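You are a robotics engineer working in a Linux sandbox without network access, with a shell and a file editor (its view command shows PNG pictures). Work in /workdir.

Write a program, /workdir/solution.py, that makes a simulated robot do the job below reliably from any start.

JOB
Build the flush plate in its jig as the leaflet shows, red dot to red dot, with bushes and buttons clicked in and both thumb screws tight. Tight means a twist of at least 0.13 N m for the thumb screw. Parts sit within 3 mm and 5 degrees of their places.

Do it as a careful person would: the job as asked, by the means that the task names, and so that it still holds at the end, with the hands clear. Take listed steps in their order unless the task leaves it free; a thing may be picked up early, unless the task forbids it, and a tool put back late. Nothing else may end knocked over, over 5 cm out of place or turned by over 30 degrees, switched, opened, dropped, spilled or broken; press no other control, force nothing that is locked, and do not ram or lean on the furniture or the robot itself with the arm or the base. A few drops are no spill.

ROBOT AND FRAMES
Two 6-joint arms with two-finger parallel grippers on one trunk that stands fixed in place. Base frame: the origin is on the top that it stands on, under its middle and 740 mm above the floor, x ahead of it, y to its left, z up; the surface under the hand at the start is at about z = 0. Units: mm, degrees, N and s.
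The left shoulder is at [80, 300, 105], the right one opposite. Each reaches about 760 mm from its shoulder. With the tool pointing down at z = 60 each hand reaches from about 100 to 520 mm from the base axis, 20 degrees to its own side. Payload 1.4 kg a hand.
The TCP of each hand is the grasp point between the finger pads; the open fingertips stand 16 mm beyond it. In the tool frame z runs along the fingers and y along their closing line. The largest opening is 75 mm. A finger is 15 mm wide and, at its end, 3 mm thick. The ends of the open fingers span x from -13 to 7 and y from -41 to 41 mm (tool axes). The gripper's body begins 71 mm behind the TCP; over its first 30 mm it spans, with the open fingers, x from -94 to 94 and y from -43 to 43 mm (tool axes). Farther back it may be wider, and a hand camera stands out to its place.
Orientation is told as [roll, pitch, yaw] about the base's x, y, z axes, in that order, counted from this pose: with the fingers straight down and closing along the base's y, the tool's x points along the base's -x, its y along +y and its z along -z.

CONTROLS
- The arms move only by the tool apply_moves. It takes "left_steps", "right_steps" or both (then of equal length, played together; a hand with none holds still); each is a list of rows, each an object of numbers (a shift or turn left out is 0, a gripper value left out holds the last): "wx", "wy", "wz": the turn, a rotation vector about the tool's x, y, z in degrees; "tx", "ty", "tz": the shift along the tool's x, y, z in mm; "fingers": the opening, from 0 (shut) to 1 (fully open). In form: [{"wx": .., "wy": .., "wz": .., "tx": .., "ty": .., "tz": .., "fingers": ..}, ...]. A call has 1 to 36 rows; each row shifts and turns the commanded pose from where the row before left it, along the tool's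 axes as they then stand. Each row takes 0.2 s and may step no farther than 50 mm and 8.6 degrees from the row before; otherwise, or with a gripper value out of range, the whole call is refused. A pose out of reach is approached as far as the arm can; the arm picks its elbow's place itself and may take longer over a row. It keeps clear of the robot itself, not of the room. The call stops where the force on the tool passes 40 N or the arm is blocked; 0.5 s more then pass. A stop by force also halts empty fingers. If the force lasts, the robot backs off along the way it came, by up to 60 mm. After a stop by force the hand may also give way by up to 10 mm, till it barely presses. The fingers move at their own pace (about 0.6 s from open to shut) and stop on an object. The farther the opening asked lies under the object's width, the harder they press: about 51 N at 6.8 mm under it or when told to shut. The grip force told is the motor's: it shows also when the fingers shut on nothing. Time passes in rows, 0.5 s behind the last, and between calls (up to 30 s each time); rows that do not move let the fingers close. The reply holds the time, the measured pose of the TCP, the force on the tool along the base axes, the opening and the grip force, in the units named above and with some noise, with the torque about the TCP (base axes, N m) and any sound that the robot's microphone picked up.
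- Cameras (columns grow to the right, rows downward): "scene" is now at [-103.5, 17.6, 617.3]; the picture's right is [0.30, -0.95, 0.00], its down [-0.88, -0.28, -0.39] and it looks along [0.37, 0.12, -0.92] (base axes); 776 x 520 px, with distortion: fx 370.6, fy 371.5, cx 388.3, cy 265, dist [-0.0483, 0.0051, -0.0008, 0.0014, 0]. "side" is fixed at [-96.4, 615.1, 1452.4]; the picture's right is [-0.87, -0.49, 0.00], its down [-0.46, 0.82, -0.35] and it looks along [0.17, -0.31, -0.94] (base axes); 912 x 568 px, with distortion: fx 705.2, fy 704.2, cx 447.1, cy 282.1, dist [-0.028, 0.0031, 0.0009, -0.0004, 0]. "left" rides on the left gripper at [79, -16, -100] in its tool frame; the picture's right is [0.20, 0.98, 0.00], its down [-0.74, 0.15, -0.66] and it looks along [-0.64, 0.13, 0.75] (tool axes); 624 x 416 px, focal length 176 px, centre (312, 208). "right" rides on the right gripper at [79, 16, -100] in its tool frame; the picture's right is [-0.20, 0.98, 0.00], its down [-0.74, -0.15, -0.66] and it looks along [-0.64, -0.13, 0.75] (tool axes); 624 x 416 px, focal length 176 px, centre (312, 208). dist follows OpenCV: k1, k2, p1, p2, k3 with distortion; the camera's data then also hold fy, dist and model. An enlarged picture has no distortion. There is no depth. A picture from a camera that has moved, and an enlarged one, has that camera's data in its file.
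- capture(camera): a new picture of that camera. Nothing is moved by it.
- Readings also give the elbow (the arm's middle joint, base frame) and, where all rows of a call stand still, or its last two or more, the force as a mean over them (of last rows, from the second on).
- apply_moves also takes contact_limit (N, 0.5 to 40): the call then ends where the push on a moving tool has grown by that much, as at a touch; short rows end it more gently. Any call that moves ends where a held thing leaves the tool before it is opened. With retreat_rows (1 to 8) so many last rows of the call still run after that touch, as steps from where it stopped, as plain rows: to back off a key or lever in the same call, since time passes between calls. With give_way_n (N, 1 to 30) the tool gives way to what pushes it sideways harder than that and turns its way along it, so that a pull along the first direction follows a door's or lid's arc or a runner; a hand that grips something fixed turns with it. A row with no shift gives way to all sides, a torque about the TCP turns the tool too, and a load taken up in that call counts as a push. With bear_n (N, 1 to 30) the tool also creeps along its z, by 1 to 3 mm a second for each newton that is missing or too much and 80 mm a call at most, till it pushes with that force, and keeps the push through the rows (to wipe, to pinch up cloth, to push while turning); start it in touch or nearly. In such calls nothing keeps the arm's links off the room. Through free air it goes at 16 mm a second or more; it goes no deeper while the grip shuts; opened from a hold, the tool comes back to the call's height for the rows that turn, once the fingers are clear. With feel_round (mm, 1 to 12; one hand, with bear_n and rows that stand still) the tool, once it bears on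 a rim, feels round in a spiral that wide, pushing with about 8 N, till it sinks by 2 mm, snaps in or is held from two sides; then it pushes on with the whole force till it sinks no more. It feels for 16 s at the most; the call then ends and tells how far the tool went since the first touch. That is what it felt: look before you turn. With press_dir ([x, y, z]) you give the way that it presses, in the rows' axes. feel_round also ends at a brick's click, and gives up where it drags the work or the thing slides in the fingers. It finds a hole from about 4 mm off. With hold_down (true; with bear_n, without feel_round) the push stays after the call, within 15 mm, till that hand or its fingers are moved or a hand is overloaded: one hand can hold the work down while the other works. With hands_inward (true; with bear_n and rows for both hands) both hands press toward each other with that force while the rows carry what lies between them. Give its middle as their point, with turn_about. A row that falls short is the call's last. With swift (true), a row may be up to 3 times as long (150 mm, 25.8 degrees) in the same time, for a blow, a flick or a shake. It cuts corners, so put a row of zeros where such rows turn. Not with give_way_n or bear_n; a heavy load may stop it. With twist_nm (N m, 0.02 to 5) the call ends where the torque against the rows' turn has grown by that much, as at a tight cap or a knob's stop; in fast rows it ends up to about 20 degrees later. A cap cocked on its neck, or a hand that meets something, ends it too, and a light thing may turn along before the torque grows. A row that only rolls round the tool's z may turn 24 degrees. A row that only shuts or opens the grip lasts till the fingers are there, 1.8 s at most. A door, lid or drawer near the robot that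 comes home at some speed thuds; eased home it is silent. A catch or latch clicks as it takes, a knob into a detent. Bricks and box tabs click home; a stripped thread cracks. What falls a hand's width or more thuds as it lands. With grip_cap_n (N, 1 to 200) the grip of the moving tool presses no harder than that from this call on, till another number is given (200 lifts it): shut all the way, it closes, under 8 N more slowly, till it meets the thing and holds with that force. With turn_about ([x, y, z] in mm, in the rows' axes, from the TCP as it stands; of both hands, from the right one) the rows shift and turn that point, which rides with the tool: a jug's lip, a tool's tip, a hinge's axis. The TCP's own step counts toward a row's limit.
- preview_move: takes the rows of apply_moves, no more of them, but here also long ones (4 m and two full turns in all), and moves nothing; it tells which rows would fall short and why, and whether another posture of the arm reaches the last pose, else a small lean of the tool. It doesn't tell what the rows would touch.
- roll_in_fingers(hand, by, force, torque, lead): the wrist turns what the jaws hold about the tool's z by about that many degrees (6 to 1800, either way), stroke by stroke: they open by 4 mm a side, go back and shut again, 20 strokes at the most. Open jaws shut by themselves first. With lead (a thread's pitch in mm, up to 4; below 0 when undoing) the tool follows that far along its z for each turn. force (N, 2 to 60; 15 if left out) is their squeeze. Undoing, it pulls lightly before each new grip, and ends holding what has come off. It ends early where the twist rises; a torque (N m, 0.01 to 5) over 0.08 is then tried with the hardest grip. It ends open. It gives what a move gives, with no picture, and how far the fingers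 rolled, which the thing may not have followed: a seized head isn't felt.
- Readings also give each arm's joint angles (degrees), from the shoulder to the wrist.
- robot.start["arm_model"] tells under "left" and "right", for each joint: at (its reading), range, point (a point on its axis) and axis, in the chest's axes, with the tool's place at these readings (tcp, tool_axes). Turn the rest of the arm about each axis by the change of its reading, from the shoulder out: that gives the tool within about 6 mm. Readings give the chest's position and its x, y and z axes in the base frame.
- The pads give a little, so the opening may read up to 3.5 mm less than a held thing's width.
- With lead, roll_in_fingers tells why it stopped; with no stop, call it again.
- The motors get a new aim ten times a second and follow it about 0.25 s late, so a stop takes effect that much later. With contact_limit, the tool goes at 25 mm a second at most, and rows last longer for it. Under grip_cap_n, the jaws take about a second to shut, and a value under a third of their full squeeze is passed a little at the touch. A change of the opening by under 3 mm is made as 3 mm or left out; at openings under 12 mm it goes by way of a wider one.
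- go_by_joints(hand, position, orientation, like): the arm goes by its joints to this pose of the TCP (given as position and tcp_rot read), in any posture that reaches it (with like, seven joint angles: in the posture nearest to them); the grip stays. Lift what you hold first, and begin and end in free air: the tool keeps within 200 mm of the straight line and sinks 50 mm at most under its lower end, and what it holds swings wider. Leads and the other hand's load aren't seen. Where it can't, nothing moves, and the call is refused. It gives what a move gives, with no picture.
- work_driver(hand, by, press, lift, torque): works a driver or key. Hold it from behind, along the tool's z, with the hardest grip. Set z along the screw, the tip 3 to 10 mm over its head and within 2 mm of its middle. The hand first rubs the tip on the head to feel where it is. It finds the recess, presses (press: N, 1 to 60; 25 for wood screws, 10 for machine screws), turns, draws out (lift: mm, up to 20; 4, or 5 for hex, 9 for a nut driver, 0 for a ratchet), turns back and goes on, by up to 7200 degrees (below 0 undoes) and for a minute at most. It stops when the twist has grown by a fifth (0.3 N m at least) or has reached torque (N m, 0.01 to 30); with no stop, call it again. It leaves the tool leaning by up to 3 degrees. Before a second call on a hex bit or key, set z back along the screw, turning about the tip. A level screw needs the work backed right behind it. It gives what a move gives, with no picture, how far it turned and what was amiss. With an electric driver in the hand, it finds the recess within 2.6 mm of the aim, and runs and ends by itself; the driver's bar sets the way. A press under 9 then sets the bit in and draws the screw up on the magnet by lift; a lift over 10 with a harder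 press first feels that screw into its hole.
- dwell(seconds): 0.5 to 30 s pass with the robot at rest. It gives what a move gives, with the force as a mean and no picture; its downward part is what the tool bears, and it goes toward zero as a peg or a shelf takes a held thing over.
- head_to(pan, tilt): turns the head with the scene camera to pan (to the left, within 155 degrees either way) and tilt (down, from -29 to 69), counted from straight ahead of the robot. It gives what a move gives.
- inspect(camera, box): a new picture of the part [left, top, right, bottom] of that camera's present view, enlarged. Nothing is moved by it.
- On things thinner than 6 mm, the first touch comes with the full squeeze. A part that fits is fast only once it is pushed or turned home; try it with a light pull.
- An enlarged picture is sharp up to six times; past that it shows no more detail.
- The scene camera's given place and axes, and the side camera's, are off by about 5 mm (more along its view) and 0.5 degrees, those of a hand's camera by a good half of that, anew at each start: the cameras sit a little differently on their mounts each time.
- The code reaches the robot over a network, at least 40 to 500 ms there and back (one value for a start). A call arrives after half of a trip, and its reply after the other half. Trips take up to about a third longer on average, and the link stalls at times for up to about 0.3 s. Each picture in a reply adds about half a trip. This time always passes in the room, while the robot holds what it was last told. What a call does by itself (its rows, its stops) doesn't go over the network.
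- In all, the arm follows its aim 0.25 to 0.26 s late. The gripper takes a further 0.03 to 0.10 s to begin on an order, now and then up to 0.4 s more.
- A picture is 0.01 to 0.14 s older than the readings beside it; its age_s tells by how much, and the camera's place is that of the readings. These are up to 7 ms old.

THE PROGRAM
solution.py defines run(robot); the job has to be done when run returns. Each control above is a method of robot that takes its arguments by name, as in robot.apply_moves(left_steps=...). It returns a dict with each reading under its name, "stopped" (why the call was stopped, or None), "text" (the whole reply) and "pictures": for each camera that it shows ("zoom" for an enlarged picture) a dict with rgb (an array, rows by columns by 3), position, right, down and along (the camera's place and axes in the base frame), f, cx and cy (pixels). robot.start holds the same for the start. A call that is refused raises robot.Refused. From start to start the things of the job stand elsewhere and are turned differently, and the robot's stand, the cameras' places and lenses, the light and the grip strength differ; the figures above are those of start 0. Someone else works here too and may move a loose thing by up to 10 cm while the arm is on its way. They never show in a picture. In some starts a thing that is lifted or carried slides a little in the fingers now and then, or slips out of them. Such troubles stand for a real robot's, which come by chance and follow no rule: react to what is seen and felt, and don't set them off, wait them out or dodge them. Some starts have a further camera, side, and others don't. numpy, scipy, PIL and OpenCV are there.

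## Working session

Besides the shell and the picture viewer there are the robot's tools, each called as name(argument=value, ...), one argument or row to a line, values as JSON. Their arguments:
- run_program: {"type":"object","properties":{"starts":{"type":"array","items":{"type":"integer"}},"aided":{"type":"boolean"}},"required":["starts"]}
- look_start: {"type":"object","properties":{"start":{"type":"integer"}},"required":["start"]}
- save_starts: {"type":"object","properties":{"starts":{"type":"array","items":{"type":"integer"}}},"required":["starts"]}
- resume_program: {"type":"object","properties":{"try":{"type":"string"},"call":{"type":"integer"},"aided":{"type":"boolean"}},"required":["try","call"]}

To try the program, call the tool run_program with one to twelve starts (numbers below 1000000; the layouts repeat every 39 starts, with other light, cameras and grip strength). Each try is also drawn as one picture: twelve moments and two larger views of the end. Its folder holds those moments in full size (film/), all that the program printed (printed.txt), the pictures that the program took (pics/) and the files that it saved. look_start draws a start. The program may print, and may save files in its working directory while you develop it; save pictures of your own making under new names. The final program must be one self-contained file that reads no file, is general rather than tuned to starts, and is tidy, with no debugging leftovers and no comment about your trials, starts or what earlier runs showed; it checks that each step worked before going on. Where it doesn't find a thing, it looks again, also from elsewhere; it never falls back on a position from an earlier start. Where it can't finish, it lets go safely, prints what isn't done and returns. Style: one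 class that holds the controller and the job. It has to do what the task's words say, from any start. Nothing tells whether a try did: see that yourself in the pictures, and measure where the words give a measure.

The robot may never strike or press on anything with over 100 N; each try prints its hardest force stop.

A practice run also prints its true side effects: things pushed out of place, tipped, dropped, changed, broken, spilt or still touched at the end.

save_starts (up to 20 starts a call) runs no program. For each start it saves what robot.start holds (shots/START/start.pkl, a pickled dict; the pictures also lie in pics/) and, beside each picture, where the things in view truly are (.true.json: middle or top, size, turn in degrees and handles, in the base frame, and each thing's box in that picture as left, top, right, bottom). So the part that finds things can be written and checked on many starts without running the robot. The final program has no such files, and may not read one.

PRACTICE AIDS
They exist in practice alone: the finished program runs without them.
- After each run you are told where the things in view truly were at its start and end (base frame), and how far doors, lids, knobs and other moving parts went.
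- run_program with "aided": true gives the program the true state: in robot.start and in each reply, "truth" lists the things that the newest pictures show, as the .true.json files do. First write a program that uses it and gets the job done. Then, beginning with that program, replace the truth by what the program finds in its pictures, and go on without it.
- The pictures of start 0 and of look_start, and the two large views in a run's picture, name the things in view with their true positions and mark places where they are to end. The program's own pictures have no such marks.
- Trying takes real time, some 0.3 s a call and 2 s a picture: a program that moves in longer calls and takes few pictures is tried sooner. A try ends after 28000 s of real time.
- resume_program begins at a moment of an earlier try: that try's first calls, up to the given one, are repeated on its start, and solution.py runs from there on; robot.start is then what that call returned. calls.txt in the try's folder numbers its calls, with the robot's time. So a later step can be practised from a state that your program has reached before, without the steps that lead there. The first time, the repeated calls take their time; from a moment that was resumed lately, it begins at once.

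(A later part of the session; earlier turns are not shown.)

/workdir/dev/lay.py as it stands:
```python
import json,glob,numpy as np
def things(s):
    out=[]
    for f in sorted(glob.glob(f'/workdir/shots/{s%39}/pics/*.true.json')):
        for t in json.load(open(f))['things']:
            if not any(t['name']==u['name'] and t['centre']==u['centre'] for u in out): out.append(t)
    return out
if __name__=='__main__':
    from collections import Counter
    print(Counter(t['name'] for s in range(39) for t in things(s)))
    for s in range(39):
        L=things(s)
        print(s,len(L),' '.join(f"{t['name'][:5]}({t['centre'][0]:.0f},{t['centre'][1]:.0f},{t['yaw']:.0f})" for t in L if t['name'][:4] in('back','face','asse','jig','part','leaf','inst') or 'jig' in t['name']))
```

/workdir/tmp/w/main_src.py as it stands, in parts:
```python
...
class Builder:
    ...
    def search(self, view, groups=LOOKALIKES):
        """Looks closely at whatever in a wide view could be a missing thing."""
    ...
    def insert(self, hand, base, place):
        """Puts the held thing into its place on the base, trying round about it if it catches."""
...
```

```bash
cd /workdir/runs; grep -n "SHOVE " 040_start118/log.txt | cut -c1-40; awk '/STEP fit screw/{p=1} p' 040_start118/log.txt | grep -v -E "see . (jig|rack|frame|plate)|apply" | cut -c1-175 | head -32; echo; awk '/STEP fit screw/{p=1} p' 040_start123/log.txt | grep -E "PLAN|SHOVE|SETBACK|NO |STEP|DONE" | grep -v -E "see . (jig|rack|frame|plate)"| cut -c1-185 | head -50
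```

```text
909:[ 558  729.0] SHOVE screw [ 273.1 -2
[ 461  582.8] STEP fit screw
[ 461  582.8] PLAN screw [ 272.2 -235.6   11.1] tilt 89.9 yaw -175.9 right cost 7.1 rise 6 w 22 q [ 15.   3. 127.  51.  -1. -11.] tilt 1 via [ 157.  -100.    11.1] tilt 90.0 y
[ 465  591.0] see r screw  OK sup 0.53 seen 1.00 chi 7.9 d [-0.2  1.8 -1.   0.5  0.2  0. ] [ 272.5 -236.    11. ] tilt 90.0 yaw -176.2
[ 465  591.0] PLAN screw [143.7 -49.5  11. ] tilt 89.6 yaw -78.0 right cost 7.3 rise 6 w 22 q [ 73.   4. 124.  46.   3.  29.] tilt 7 via [ 157.  -100.    11.1] tilt 90.0 yaw 1
[ 468  596.8] see r screw  OK sup 0.56 seen 1.00 chi 4.2 d [-0.   0.6 -0.  -0.4  0.7  0.7] [143.9 -49.6  11. ] tilt 90.2 yaw -77.7
[ 468  596.8] PLAN screw [143.9 -49.6  11. ] tilt 90.2 yaw -77.7 left cost 7.2 rise 6 w 22 q [-77.  27.  95.  51.   1.  -1.] tilt 7 via [248.5 532.6  11.1] tilt 90.0 yaw 120.0
[ 472  607.8] see l screw  OK sup 0.64 seen 1.00 chi 1.4 d [ 0.4  0.3  0.4  0.3 -0.1  0.3] [144.  -49.7  10.9] tilt 90.1 yaw -77.8
[ 474  609.8] see l screw  OK sup 0.69 seen 1.00 chi 0.6 d [-0.1 -0.9  1.1  0.1 -0.2 -0.4] [144.  -49.7  10.9] tilt 90.1 yaw -77.9
[ 480  617.2] see l screw held OK sup 0.69 seen 0.74 chi 1.7 d [-0.8  0.1  0.4 -0.1  0.2 -0.5] [143.5 -48.9  25.7] tilt 91.0 yaw -77.7
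[ 488  633.0] PLAN screw [248.5 532.6  11.1] tilt 90.0 yaw 120.0 left cost 4.1 rise 6 w 22 q [ 71.  34.  96.  70. -22.  45.] tilt 30 
[ 491  635.9] see l screw  OK sup 0.37 seen 1.03 chi 1.1 d [-0.5  1.9  0.1  2.2 -0.8  0.2] [246.9 531.7  11.2] tilt 89.3 yaw 117.8
[ 491  635.9] PLAN screw [246.9 531.7  11.2] tilt 89.3 yaw 117.8 left cost 6.1 rise 6 w 22 q [ 70.  34.  95.  71. -21.  44.] tilt 29 
[ 494  638.1] see l screw  OK sup 0.35 seen 1.02 chi 1.4 d [-0.6 -0.1 -0.4  0.2 -0.1 -0.4] [246.9 531.6  11.3] tilt 89.2 yaw 117.7
[ 494  638.1] PLAN screw [246.9 531.6  11.3] tilt 89.2 yaw 117.7 left cost 7.4 rise 6 w 22 q [  39.    7.  124.   47.    8. -102.] tilt 8 via [248.5 532.6  11.1] tilt 90.0 yaw
[ 497  645.5] see l screw  NO sup 0.25 seen 1.00 chi 6.7 d [ 1.1  3.2 -0.5  0.   0.2  0.6] [247.  531.6  11.3] tilt 89.2 yaw 117.7
[ 498  645.5] recognise 498 [242. 528.] bush -> screw [241.9 528.8  11.1] tilt 90.2 yaw 120.3 screw:0.73(0.77,0) screw:0.70(0.72,0) screw:0.69(0.70,0)
[ 498  645.5] see l screw  OK sup 0.68 seen 1.00 chi 0.1 d [ 0.3  0.2 -0.2 -0.   0.   0.2] [241.9 528.8  11.1] tilt 90.2 yaw 120.3
[ 498  645.5] PLAN screw [241.9 528.8  11.1] tilt 90.2 yaw 120.3 left cost 6.8 rise 6 w 22 q [  44.    7.  121.   52.   -0. -104.] tilt 0 via [278.5 502.6  11.1] tilt 90.0 yaw
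[ 501  649.2] see l screw  OK sup 0.64 seen 0.98 chi 1.3 d [ 0.3  0.2  0.1 -0.3  0.1 -0.5] [241.8 528.8  11.1] tilt 90.3 yaw 120.5
[ 503  651.4] see l screw  OK sup 0.69 seen 1.00 chi 0.8 d [-0.2  0.3  1.3 -0.  -0.2 -0.1] [241.7 528.8  11.1] tilt 90.3 yaw 120.5
[ 507  656.7] see l screw held OK sup 0.80 seen 0.77 chi 0.1 d [-0.1 -0.  -0.1  0.2  0.3  0.2] [242.4 529.4  28.7] tilt 90.6 yaw 120.2
[ 514  664.8] PLAN screw [278.5 502.6  11.1] tilt 90.0 yaw 120.0 left cost 4.4 rise 6 w 22 q [ 66.  36.  99.  70. -29.  47.] tilt 37 
[ 517  671.7] see l screw  OK sup 0.68 seen 1.00 chi 1.3 d [-0.4  2.6 -1.9  0.3  0.3  0.1] [277.3 500.   11.2] tilt 90.2 yaw 119.7
[ 517  671.7] PLAN screw [277.3 500.   11.2] tilt 90.2 yaw 119.7 left cost 5.9 rise 6 w 22 q [ 64.  30. 103.  65. -24.  51.] tilt 30 
[ 520  674.0] see l screw  OK sup 0.63 seen 0.95 chi 9.8 d [-0.2 -0.1 -0.4  0.2 -1.1  0.5] [277.3 500.   11.2] tilt 89.3 yaw 119.6
[ 522  676.1] see l screw  OK sup 0.63 seen 1.01 chi 2.7 d [ 0.1  1.   0.2 -0.1  0.4  0.2] [277.3 500.   11.2] tilt 89.5 yaw 119.6
[ 526  681.2] see l screw held OK sup 0.64 seen 0.73 chi 1.8 d [-0.3 -0.1  0.9 -0.2  0.1 -0.1] [275.8 498.1  27.9] tilt 89.7 yaw 119.6
[ 529  686.5] see l screw held OK sup 0.72 seen 0.74 chi 0.5 d [ 0.2  0.1 -0.   0.1  0.1 -0.4] [293.5 394.3  86.7] tilt 0.5 yaw -15.2
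[ 529  686.5] TRUTH screw l est-true [-0.2 -0.4  0.6] deep -0.1 side 0.8 tilt 0  0.5 
[ 531  688.7] see l screw held OK sup 0.79 seen 0.73 chi 0.3 d [ 0.   0.   0.   0.   0.1 -0.3] [293.9 393.3  70.3] tilt 0.2 yaw -16.0
[ 531  688.7] TRUTH screw l est-true [-1.7 -0.4  0.2] deep -1.7 side 0.7 tilt 0  0.2 
[ 535  698.0] SINK screw False from [-0.3  0.4 12.7] to [ 3.8  2.7 11.6] early 2.0

[ 961 1379.0] STEP fit screw
[ 961 1379.0] PLAN screw [ 410.8 -396.2   11. ] tilt 89.4 yaw -16.0 right cost 6.7 rise 6 w 22 q [-15.  27.  95.  50.  -0.  -1.] tilt 8 via [157.4  81.5  11.1] tilt 90.0 yaw 150.0
[ 965 1390.0] PLAN screw [321.4 -97.   11.8] tilt 179.0 yaw 169.8 left cost 8.3 rise 6 w 6 q [-62.  27.  98.  23.  22.  30.] tilt 38 via [371.5 317.4  11.1] tilt 90.0 yaw -60.0
[ 985 1425.7] PLAN screw [371.5 317.4  11.1] tilt 90.0 yaw -60.0 left cost 4.7 rise 6 w 22 q [-14.  39.  88.  75.  21. -41.] tilt 30 
[ 988 1432.4] see l screw  NO sup 0.33 seen 1.00 chi 9.1 d [ 1.   0.4 -8.6 -0.2  1.3 -0. ] [371.5 317.4  11.1] tilt 90.0 yaw -60.0
[ 989 1432.4] PLAN screw [372.  327.8  11.1] tilt 90.1 yaw -58.8 left cost 4.3 rise 6 w 22 q [-13.  39.  88.  74.  21. -42.] tilt 30 
[ 992 1436.7] PLAN screw [372.  327.7  11.1] tilt 89.3 yaw -58.8 left cost 6.2 rise 6 w 22 q [-13.  38.  89.  74.  21. -42.] tilt 29 
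[ 995 1439.4] PLAN screw [372.2 327.5  11.1] tilt 89.6 yaw -58.8 left cost 7.2 rise 6 w 22 q [ 16.   9. 121.  47.  -8. 105.] tilt 8 via [370.  353.   11.1] tilt 90.0 yaw 90.0
[ 998 1447.0] SHOVE screw [372.2 327.6  11.2] tilt 89.8 yaw -58.8 left cost 1.0 q [ 12.   9. 119.  41. -17. -55.] tilt 20 [368.9 350.4  19.1] -> [369.2 323.4  19.1]
[1012 1472.8] SHOVED [374.8 318.7  10.9] tilt 90.2 yaw -51.4
[1012 1472.8] PLAN screw [374.8 318.7  10.9] tilt 90.2 yaw -51.4 left cost 5.7 rise 6 w 22 q [-12.  44.  81.  80.  18. -36.] tilt 30 
[1015 1477.3] PLAN screw [374.4 318.7  11. ] tilt 90.2 yaw -51.3 left cost 7.8 rise 6 w 22 q [-12.  44.  80.  81.  18. -36.] tilt 30 
[1018 1480.1] PLAN screw [374.1 318.4  11. ] tilt 90.2 yaw -51.3 left cost 7.9 rise 6 w 22 q [ 22.   7. 129.  38. -22. 109.] tilt 22 via [340.  353.   11.1] tilt 90.0 yaw 90.0
[1021 1487.8] PLAN screw [ 412.3 -395.7   10.9] tilt 90.4 yaw -16.1 right cost 8.7 rise 6 w 22 q [-15.  28.  93.  52.  -0.  -1.] tilt 7 via [157.4  81.5  11.1] tilt 90.0 yaw 150.0
[1025 1496.5] SHOVE screw [373.8 318.6  11.1] tilt 90.2 yaw -51.3 left cost 0.9 q [ 25.  11. 123.  44. -20.  95.] tilt 20 [371.6 339.2  18.7] -> [371.9 313.2  18.7]
[1039 1522.5] SHOVED [362.5 306.5  11.2] tilt 90.4 yaw -81.8
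[1039 1522.5] SETBACK put in a screw : the screw cannot be got hold of
[1043 1526.8] STEP fit screw
[1043 1526.8] PLAN screw [362.5 306.4  11.2] tilt 90.4 yaw -81.8 left cost 5.0 rise 6 w 22 q [ -9.  16. 111.  62.  29. 110.] tilt 30 
[1046 1530.8] PLAN screw [362.5 306.4  11.3] tilt 91.0 yaw -81.8 left cost 7.1 rise 6 w 22 q [-10.  16. 111.  62.  30. 110.] tilt 31 
[1049 1533.2] PLAN screw [362.7 306.5  11.3] tilt 91.1 yaw -81.8 left cost 7.2 rise 6 w 22 q [ -9.  13. 115.  51.   1. -73.] tilt 2 via [370.  293.   11.1] tilt 90.0 yaw 90.0
[1065 1563.6] PLAN screw [370.  293.   11.1] tilt 90.0 yaw 90.0 left cost 1.9 rise 6 w 22 q [ 24.  30. 107.  60. -34.  60.] tilt 37 
[1089 1601.5] DONE fit screw False [-0.4 -0.   0.1] tilt 0.3 yaw -0.9
[1089 1601.5] STEP fit screw
[1089 1601.5] PLAN screw [ 412.9 -395.5   10.9] tilt 90.5 yaw -16.1 right cost 10.7 rise 6 w 22 q [-15.  36.  82.  63.  -0.  -1.] tilt 1 via [ 370.  -343.    11.1] tilt 90.0 yaw -90.0
[1093 1609.3] SHOVE screw [ 413.1 -395.5   10.9] tilt 90.5 yaw -16.0 right cost 0.5 q [-11.  23. 100.  48.   4.  26.] tilt 10 [ 411.3 -376.5   18.7] -> [ 411.6 -404.5   18.7]
[1108 1632.7] SHOVED [ 412.2 -413.4   11.2] tilt 89.9 yaw -33.1
[1108 1632.7] PLAN screw [ 412.2 -413.4   11.2] tilt 89.9 yaw -33.1 right cost 6.9 rise 6 w 22 q [-19.  28.  93.  51.  -1. -14.] tilt 8 via [ 371.5 -427.4   11.1] tilt 90.0 yaw 60.0
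[1111 1637.2] PLAN screw [ 412.8 -414.    11.2] tilt 90.0 yaw -33.1 right cost 8.8 rise 6 w 22 q [-20.  35.  82.  62.   2. -13.] tilt 2 via [ 341.5 -397.4   11.1] tilt 90.0 yaw 60.0
[1114 1640.1] PLAN screw [ 412.9 -413.8   11.2] tilt 90.1 yaw -33.1 right cost 10.9 rise 6 w 22 q [-20.  35.  82.  62.   2. -13.] tilt 2 via [ 371.5 -427.4   11.1] tilt 90.0 yaw 60.0
[1117 1642.4] SHOVE screw [ 412.9 -413.9   11.2] tilt 90.1 yaw -33.1 right cost 1.1 q [-13.   8. 124.  20.  -8. -14.] tilt 30 [ 404.4 -395.1   19.1] -> [ 409.1 -419.7   19. ]
[1130 1663.8] SHOVED [ 416.7 -434.8   11.1] tilt 90.2 yaw -41.6
[1130 1663.8] PLAN screw [ 416.7 -434.8   11.1] tilt 90.2 yaw -41.6 right cost 7.0 rise 6 w 22 q [-22.  31.  88.  54.  -3. -20.] tilt 7 via [ 371.5 -367.4   11.1] tilt 90.0 yaw 60.0
[1133 1667.7] PLAN screw [ 416.5 -434.9   11.1] tilt 90.2 yaw -41.7 right cost 8.8 rise 6 w 22 q [-22.  31.  88.  54.  -3. -19.] tilt 7 via [160.  -97.   11.1] tilt 90.0 yaw 90.0
[1136 1670.1] PLAN screw [ 416.4 -434.8   11.1] tilt 90.1 yaw -41.8 right cost 10.8 rise 6 w 22 q [-23.  38.  78.  64.   0. -19.] tilt 0 via [160.  -97.   11.1] tilt 90.0 yaw 90.0
[1152 1694.1] PLAN screw [160.  -97.   11.1] tilt 90.0 yaw 90.0 left cost 2.5 rise 6 w 22 q [-73.  12. 122.  10. -10. -14.] tilt 38 
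[1178 1731.8] DONE fit screw False [-0.3 -0.2 -1. ] tilt 0.2 yaw -0.3
[1178 1731.8] STEP tighten screw
[1278 1985.6] DONE tighten screw True [-0.4  0.5 -6.6] tilt 0.4 yaw 0.3
[1278 1985.6] STEP tighten screw
[1376 2237.8] DONE tighten screw True [-0.1  0.1 -6.1] tilt 0.9 yaw 0.1
[1376 2237.8] STEP review 
[1389 2242.0] DONE review lost []
[1389 2242.0] STEP fit large button
[1389 2242.0] PLAN large button [488.7  55.3  -0.2] tilt 0.0 yaw 89.0 left cost 2.7 rise 6 w 59 q [-22.  46.  64.  67.  -7. 112.] tilt 8 
[1411 2276.7] DONE fit large button False [ 0.1 -0.3  1.2] tilt 1.7 yaw -0.0
[1411 2276.7] STEP fit small button
[1411 2276.7] PLAN small button [ 238.  -459.3   -0.1] tilt 0.8 yaw 44.5 right cost 2.0 rise 6 w 59 q [-41.  -2. 129.  55. -15. -95.] tilt 15 
[1435 2312.8] DONE fit small button False [ 0.5 -0.4  0.9] tilt 0.7 yaw -0.3
[1435 2312.8] STEP click large button
```

```bash
cd /workdir; python3 - <<'EOF'
import sys; sys.path.insert(0,'dev')
from lay import things
std={'blue push rod':[(81,5)],'green push rod':[(81,5)],'thumb screw':[(90,11)],'guide bush':[(0,9)],'rocker':[(0,5)],'spring':[(0,45)],'large button':[(0,8)],'small button':[(0,8)],'back frame':[(0,16)],'face plate':[(0,7)]}
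for s in range(39):
    for t in things(s):
        if not any(abs(t['tilt']-a)<2.5 and abs(t['centre'][2]-z)<1.5 for a,z in std.get(t['name'],[])): print(s,t['name'],t['centre'],t['yaw'],t['tilt'])
EOF
grep -E "green rod" runs/040_start150/log.txt | cut -c1-220 | head -20
```

```text
0 green push rod [213.0, -129.0, 21.0] 71.0 4
2 parts board [265.0, -640.0, 20.0] -90.0 0
6 thumb screw [319.0, -100.0, 15.0] -81.0 180
9 blue push rod [236.0, -225.0, 21.0] 146.0 6
22 thumb screw [263.0, 102.0, 15.0] 105.0 180
25 thumb screw [175.0, -341.0, 15.0] 173.0 180
27 thumb screw [240.0, -601.0, 27.0] -82.0 0
29 green push rod [235.0, 44.0, 22.0] -106.0 0
32 thumb screw [244.0, 59.0, 27.0] 136.0 0
33 green push rod [209.0, 207.0, 15.0] 162.0 36
35 thumb screw [278.0, -50.0, 15.0] -78.0 180
38 thumb screw [243.0, -300.0, 15.0] 124.0 180
[  23   25.4] recognise 23 [220. 212.] green rod -> green rod [211.8 207.1  24.9] tilt 81.2 yaw 41.8 green rod:0.79(0.86,0) green rod:0.55(0.32,0) green rod:0.55(0.32,0)
[  23   25.4] see s green rod  OK sup 0.72 seen 1.00 chi 0.5 d [ 0.3  0.  -0.   0.1  0.5  0.5] [211.9 207.1  24.9] tilt 81.7 yaw 41.7
[ 334  492.7] see l green rod  NO sup 0.18 seen 0.88 chi 1.6 d [-0.2 -0.2  0.9  0.   0.3 -0. ] [208.5 212.6  24.9] tilt 81.7 yaw 42.5
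[ 336  492.7] recognise 336 [224. 218.] green rod -> green rod [208.6 213.1  24.8] tilt 76.7 yaw 34.2 green rod:0.62(0.68,0) green rod:0.55(0.59,0)
[ 336  492.7] see l green rod  OK sup 0.54 seen 0.88 chi 7.5 d [ 1.2 -0.2  0.5 -0.3 -1.7  2.4] [209.8 212.8  24.6] tilt 75.0 yaw 34.6
[ 373  547.0] STEP fit green rod
[ 373  547.0] PLAN green rod [209.6 212.8  24.6] tilt 75.0 yaw 34.6 left cost 9.0 rise 6 w 14 q [-23. -18. 140.  54.   6.  57.] tilt 8 via [272.7 534.2   7. ] tilt 80.0 yaw 150.0
[ 376  552.1] see l green rod  NO sup 0.22 seen 1.01 chi 2.9 d [ 0.3 -1.2 -1.  -0.1 -0.  -0.1] [209.6 212.8  24.6] tilt 75.0 yaw 34.6
[ 377  552.1] recognise 377 [216. 220.] green rod -> green rod [211.6 215.   18. ] tilt 2.4 yaw 8.6 green rod:0.65(0.80,1) green rod:0.63(0.77,0) green rod:0.62(0.74,0)
[ 377  552.1] see l green rod  OK sup 0.54 seen 0.91 chi 6.3 d [ 0.1 -0.1  1.3 -1.5  1.9 -0.8] [211.4 215.6  18.2] tilt 4.8 yaw 7.7
[ 377  552.1] PLAN green rod [211.4 215.6  18.2] tilt 4.8 yaw 7.7 left cost 1.6 rise 26 w 14 q [-18. -16. 139.  55.   2.  56.] tilt 3 
[ 380  555.2] see l green rod  OK sup 0.51 seen 1.00 chi 5.7 d [ 0.3 -0.5 -0.2 -0.2  0.7  0.9] [211.7 215.2  18.2] tilt 5.5 yaw 8.4
[ 382  557.9] see l green rod  OK sup 0.51 seen 1.00 chi 12.8 d [-1.2  1.  -0.6  0.7  0.8 -0.3] [211.9 215.   18.2] tilt 5.6 yaw 8.1
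[ 386  563.8] see l green rod held NO sup 0.18 seen 0.73 chi 2.7 d [-0.  -0.5 -0.7 -1.4  0.4 -0. ] [211.2 216.4  58.9] tilt 5.7 yaw 7.9
[ 386  563.8] SETBACK put in a green rod : the green rod does not sit in the fingers as it should
[ 390  566.9] see l green rod held NO sup 0.19 seen 0.78 chi 8.2 d [1.5 0.9 1.2 0.4 1.5 0.2] [211.4 216.5  80.1] tilt 5.7 yaw 7.9
[ 390  566.9] SETBACK put in a green rod : there is no place to lay the green rod down
[ 394  570.2] SLID green rod 0.17 chi 5 -> 0.27
[ 394  570.2] see l green rod held NO sup 0.27 seen 0.77 chi 5.4 d [ -0.1  -0.6   0.8   9.1 -14.8   0.4] [211.1 216.6 101.3] tilt 5.7 yaw 7.9
[ 394  570.2] SETBACK put in a green rod : there is no place to lay the green rod down
```

```bash
cd /workdir; cat > /tmp/mer.py <<'EOF'
import sys,glob,re; sys.path.insert(0,'/workdir/dev')
from lay import things
import numpy as np
for f in sorted(glob.glob('/workdir/runs/0[34][089]_*/log.txt')):
    run=f.split('/')[-2]
    if int(run[:3])<38: continue
    s=int(run.split('start')[1]); L=things(s); out=[]
    for l in open(f):
        if 'DONE survey' in l: break
        m=re.search(r'recognise \d+ \[ *(-?[\d.]+) +(-?[\d.]+) *\] bush -> (\w+)(.*)',l)
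        if m:
            p=np.array([float(m.group(1)),float(m.group(2))]); u=min(L,key=lambda u:np.linalg.norm(u['centre'][:2]-p)); d=np.linalg.norm(u['centre'][:2]-p)
            true=u['name'].split()[-1] if d<28 else '-'
            ms=re.findall(r'(\w+):([\d.-]+)\(([\d.]+),(-?\d)',m.group(4)); best={}
            for n,a,b,z in ms: best.setdefault(n,a+'/'+z)
            if true!=m.group(3) and not(true=='-' and m.group(3)=='None'): out.append(f"!{true}->{m.group(3)} {p} {best}")
            elif true!='-': out.append(true[0]+str(list(best.values())[0]))
    print(run,' '.join(out)[:420])
EOF
python3 /tmp/mer.py
```

```text
038_start1 b0.95/1 b0.91/1 s0.64/0 s0.66/0
038_start3 b0.91/1 b0.94/1 s0.66/0 s0.73/0
038_start4 b0.90/1 b0.84/1 s0.72/0 s0.69/0
038_start5 !-->screw [308. 450.] {'spring': '0.56/0'} b0.92/1 b0.93/1 s0.61/0 s0.66/0
039_start100 s0.63/-1 b0.92/1 b0.92/1 s0.63/0
039_start102 b0.93/1 b0.95/1 s0.73/0 !screw->None [ 450. -210.] {'bush': '0.49/0'} !screw->None [ 452. -212.] {'bush': '0.45/0'} !rocker->None [36. 72.] {'spring': '0.46/0'} !rocker->None [148.  56.] {'spring': '0.38/0'} !screw->None [ 450. -210.] {'bush': '0.48/0'} !rocker->None [162.  46.] {'spring': '0.38/0', 'bush': '0.30/0'} !rocker->None [36. 68.] {'spring': '0.42/0'} !plate->None [422. 698.] {'spring': '0.41/0'} !plate->No
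039_start104 b0.88/1 b0.89/1 s0.73/0 !rocker->None [  60. -724.] {} !rocker->None [  70. -748.] {'spring': '0.47/0'} !rocker->None [  66. -718.] {'spring': '0.47/0', 'screw': '0.36/0'} !rocker->None [  76. -706.] {'spring': '0.44/0', 'bush': '0.35/0'} !-->bush [ 500. -510.] {'bush': '0.78/1'} !rocker->None [  78. -736.] {'spring': '0.47/0'} !rocker->None [ 372. -636.] {'bush': '0.36/0'} !rocker->None [ 362. -610.] {'spring': '0.5
039_start107 b0.92/1 b0.93/1 s0.66/0 s0.56/0
039_start109 b0.92/1 s0.69/0 s0.65/0 !rocker->None [ 522. -210.] {} !rocker->None [ 554. -212.] {} !rocker->None [ 524. -204.] {'spring': '0.34/0', 'bush': '0.29/0'} !rocker->None [ 248. -210.] {'spring': '0.45/0', 'bush': '0.31/0'} !rocker->None [ 524. -220.] {'spring': '0.44/0', 'bush': '0.30/1'} !rocker->None [ 554. -214.] {'spring': '0.41/0', 'bush': '0.31/-1'} !rocker->None [ 538. -226.] {'bush': '0.32/0'} !rocker->None [ 52
039_start114 b0.93/1 b0.95/1 s0.60/0 !screw->None [ 454. -126.] {'bush': '0.49/0'} !rocker->None [ 458. -182.] {} !rocker->None [ 430. -192.] {} !rocker->None [ 436. -164.] {} s0.49/-1
039_start115 b0.91/1 !-->screw [314. 236.] {'spring': '0.56/0'} s0.61/0 s0.68/0 !-->screw [224. 198.] {'bush': '0.52/0'} !-->screw [286. 198.] {'bush': '0.51/0'} !-->screw [224. 198.] {'bush': '0.50/-1'} !-->screw [286. 198.] {'bush': '0.51/-1'} !rocker->None [440. -14.] {'spring': '0.33/0'} !-->screw [312. 236.] {'spring': '0.53/0', 'bush': '0.47/0'} !rocker->None [440. -14.] {'spring': '0.35/0'} !-->spring [318. 426.] {'spring'
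039_start86 b0.95/1 b0.96/1 s0.64/0 s0.65/0
039_start87 b0.92/1 b0.93/1 s0.62/0 s0.56/0
039_start93 b0.91/1 b0.93/1 s0.59/0 s0.69/0
039_start94 b0.95/1 b0.96/1 s0.68/0 s0.65/0
039_start97 b0.91/1 s0.68/0 s0.54/0 !rod->None [ 330. -122.] {} !rod->None [ 330. -126.] {'screw': '0.29/0'} !rod->None [ 330. -126.] {'screw': '0.30/0', 'spring': '0.28/0'} !rocker->screw [ 246. -226.] {'spring': '0.48/0', 'screw': '0.46/0'}
040_start118 b0.96/1 b0.93/1 s0.71/0 s0.64/0
040_start119 s0.68/1 s0.69/0 !rocker->None [ 172. -756.] {} !rocker->None [ 160. -790.] {} !rocker->None [ 180. -786.] {} !rocker->None [ 152. -772.] {} !rocker->None [ 156. -620.] {} !rocker->None [ 152. -600.] {} !rocker->screw [ 152. -622.] {'screw': '0.55/0', 'bush': '0.47/0'} !rocker->None [ 182. -584.] {'spring': '0.47/0'} !rocker->None [ 162. -790.] {'spring': '0.51/0', 'bush': '0.32/0'} !rocker->None [ 154. -766.] {'sprin
040_start120 b0.96/1 s0.71/0 s0.72/0 !rocker->None [ 420. -264.] {} !rocker->None [ 432. -288.] {} !rocker->None [ 508. -174.] {} !rocker->None [ 462. -166.] {} !rocker->None [ 462. -158.] {'spring': '0.38/0'} !rocker->None [ 418. -274.] {'bush': '0.30/0', 'screw': '0.27/0'} !rocker->None [ 420. -264.] {'bush': '0.36/0'} !rocker->None [ 464. -284.] {'spring': '0.35/0'} !rocker->None [ 464. -152.] {'bush': '0.34/0'} !rocker->None 
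040_start123 !button->None [ 256. -458.] {'spring': '0.53/0'} s0.74/-1 b0.92/1 b0.91/1 !screw->None [ 422. -408.] {'screw': '0.43/0'} !rocker->None [ 498. -412.] {} !rocker->None [ 492. -384.] {} s0.60/0
040_start126 b0.95/1 b0.94/1 !screw->None [ 262. -272.] {'bush': '0.48/-1'} s0.70/0 !rod->None [ 242. -234.] {'screw': '0.35/0'} !screw->None [ 264. -274.] {'bush': '0.51/0'} !rod->None [ 244. -236.] {'screw': '0.42/0'} !screw->None [ 264. -272.] {'bush': '0.50/0'} !rod->None [ 244. -232.] {'bush': '0.37/-1', 'spring': '0.35/1'} !rocker->None [ 318. -168.] {'spring': '0.43/0', 'screw': '0.39/0'} !rocker->None [ 320. -190.] {'scre
040_start132 b0.93/1 b0.91/1 s0.74/0 s0.69/0
040_start136 s0.76/0 b0.94/1 b0.93/1 s0.70/0
040_start139 s0.62/-1 b0.94/1 b0.92/1 s0.72/0
040_start141 b0.93/1 b0.95/1 s0.70/0 s0.71/0
040_start143 b0.87/1 b0.89/1 s0.73/0 !spring->screw [ 312. -566.] {'spring': '0.60/0'} !rocker->None [  86. -740.] {} !rocker->None [  70. -714.] {} !-->screw [ 356. -488.] {'screw': '0.53/0', 'bush': '0.49/1'} !-->screw [ 386. -456.] {'spring': '0.49/0', 'screw': '0.48/0'} !-->screw [ 386. -212.] {'spring': '0.49/0', 'bush': '0.49/0'} !rocker->None [  70. -714.] {'spring': '0.43/0'} !rocker->None [  98. -730.] {'spring': '0.45/0
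040_start150 b0.92/1 b0.95/1 s0.73/0 s0.61/0
040_start154 b0.93/1 s0.65/0 s0.74/0 !rocker->None [440. -16.] {} !rocker->None [440. -16.] {'spring': '0.33/0'} !rocker->None [458.   2.] {'spring': '0.35/0', 'screw': '0.31/0'} !rocker->None [486.  -2.] {'bush': '0.34/0'} !rocker->None [440. -18.] {'spring': '0.38/0'} !rocker->None [460.   6.] {'spring': '0.34/0', 'bush': '0.32/0'} !rocker->None [440. -18.] {'spring': '0.33/0'} !rocker->None [440. -20.] {'spring': '0.35/0'} !ro
```

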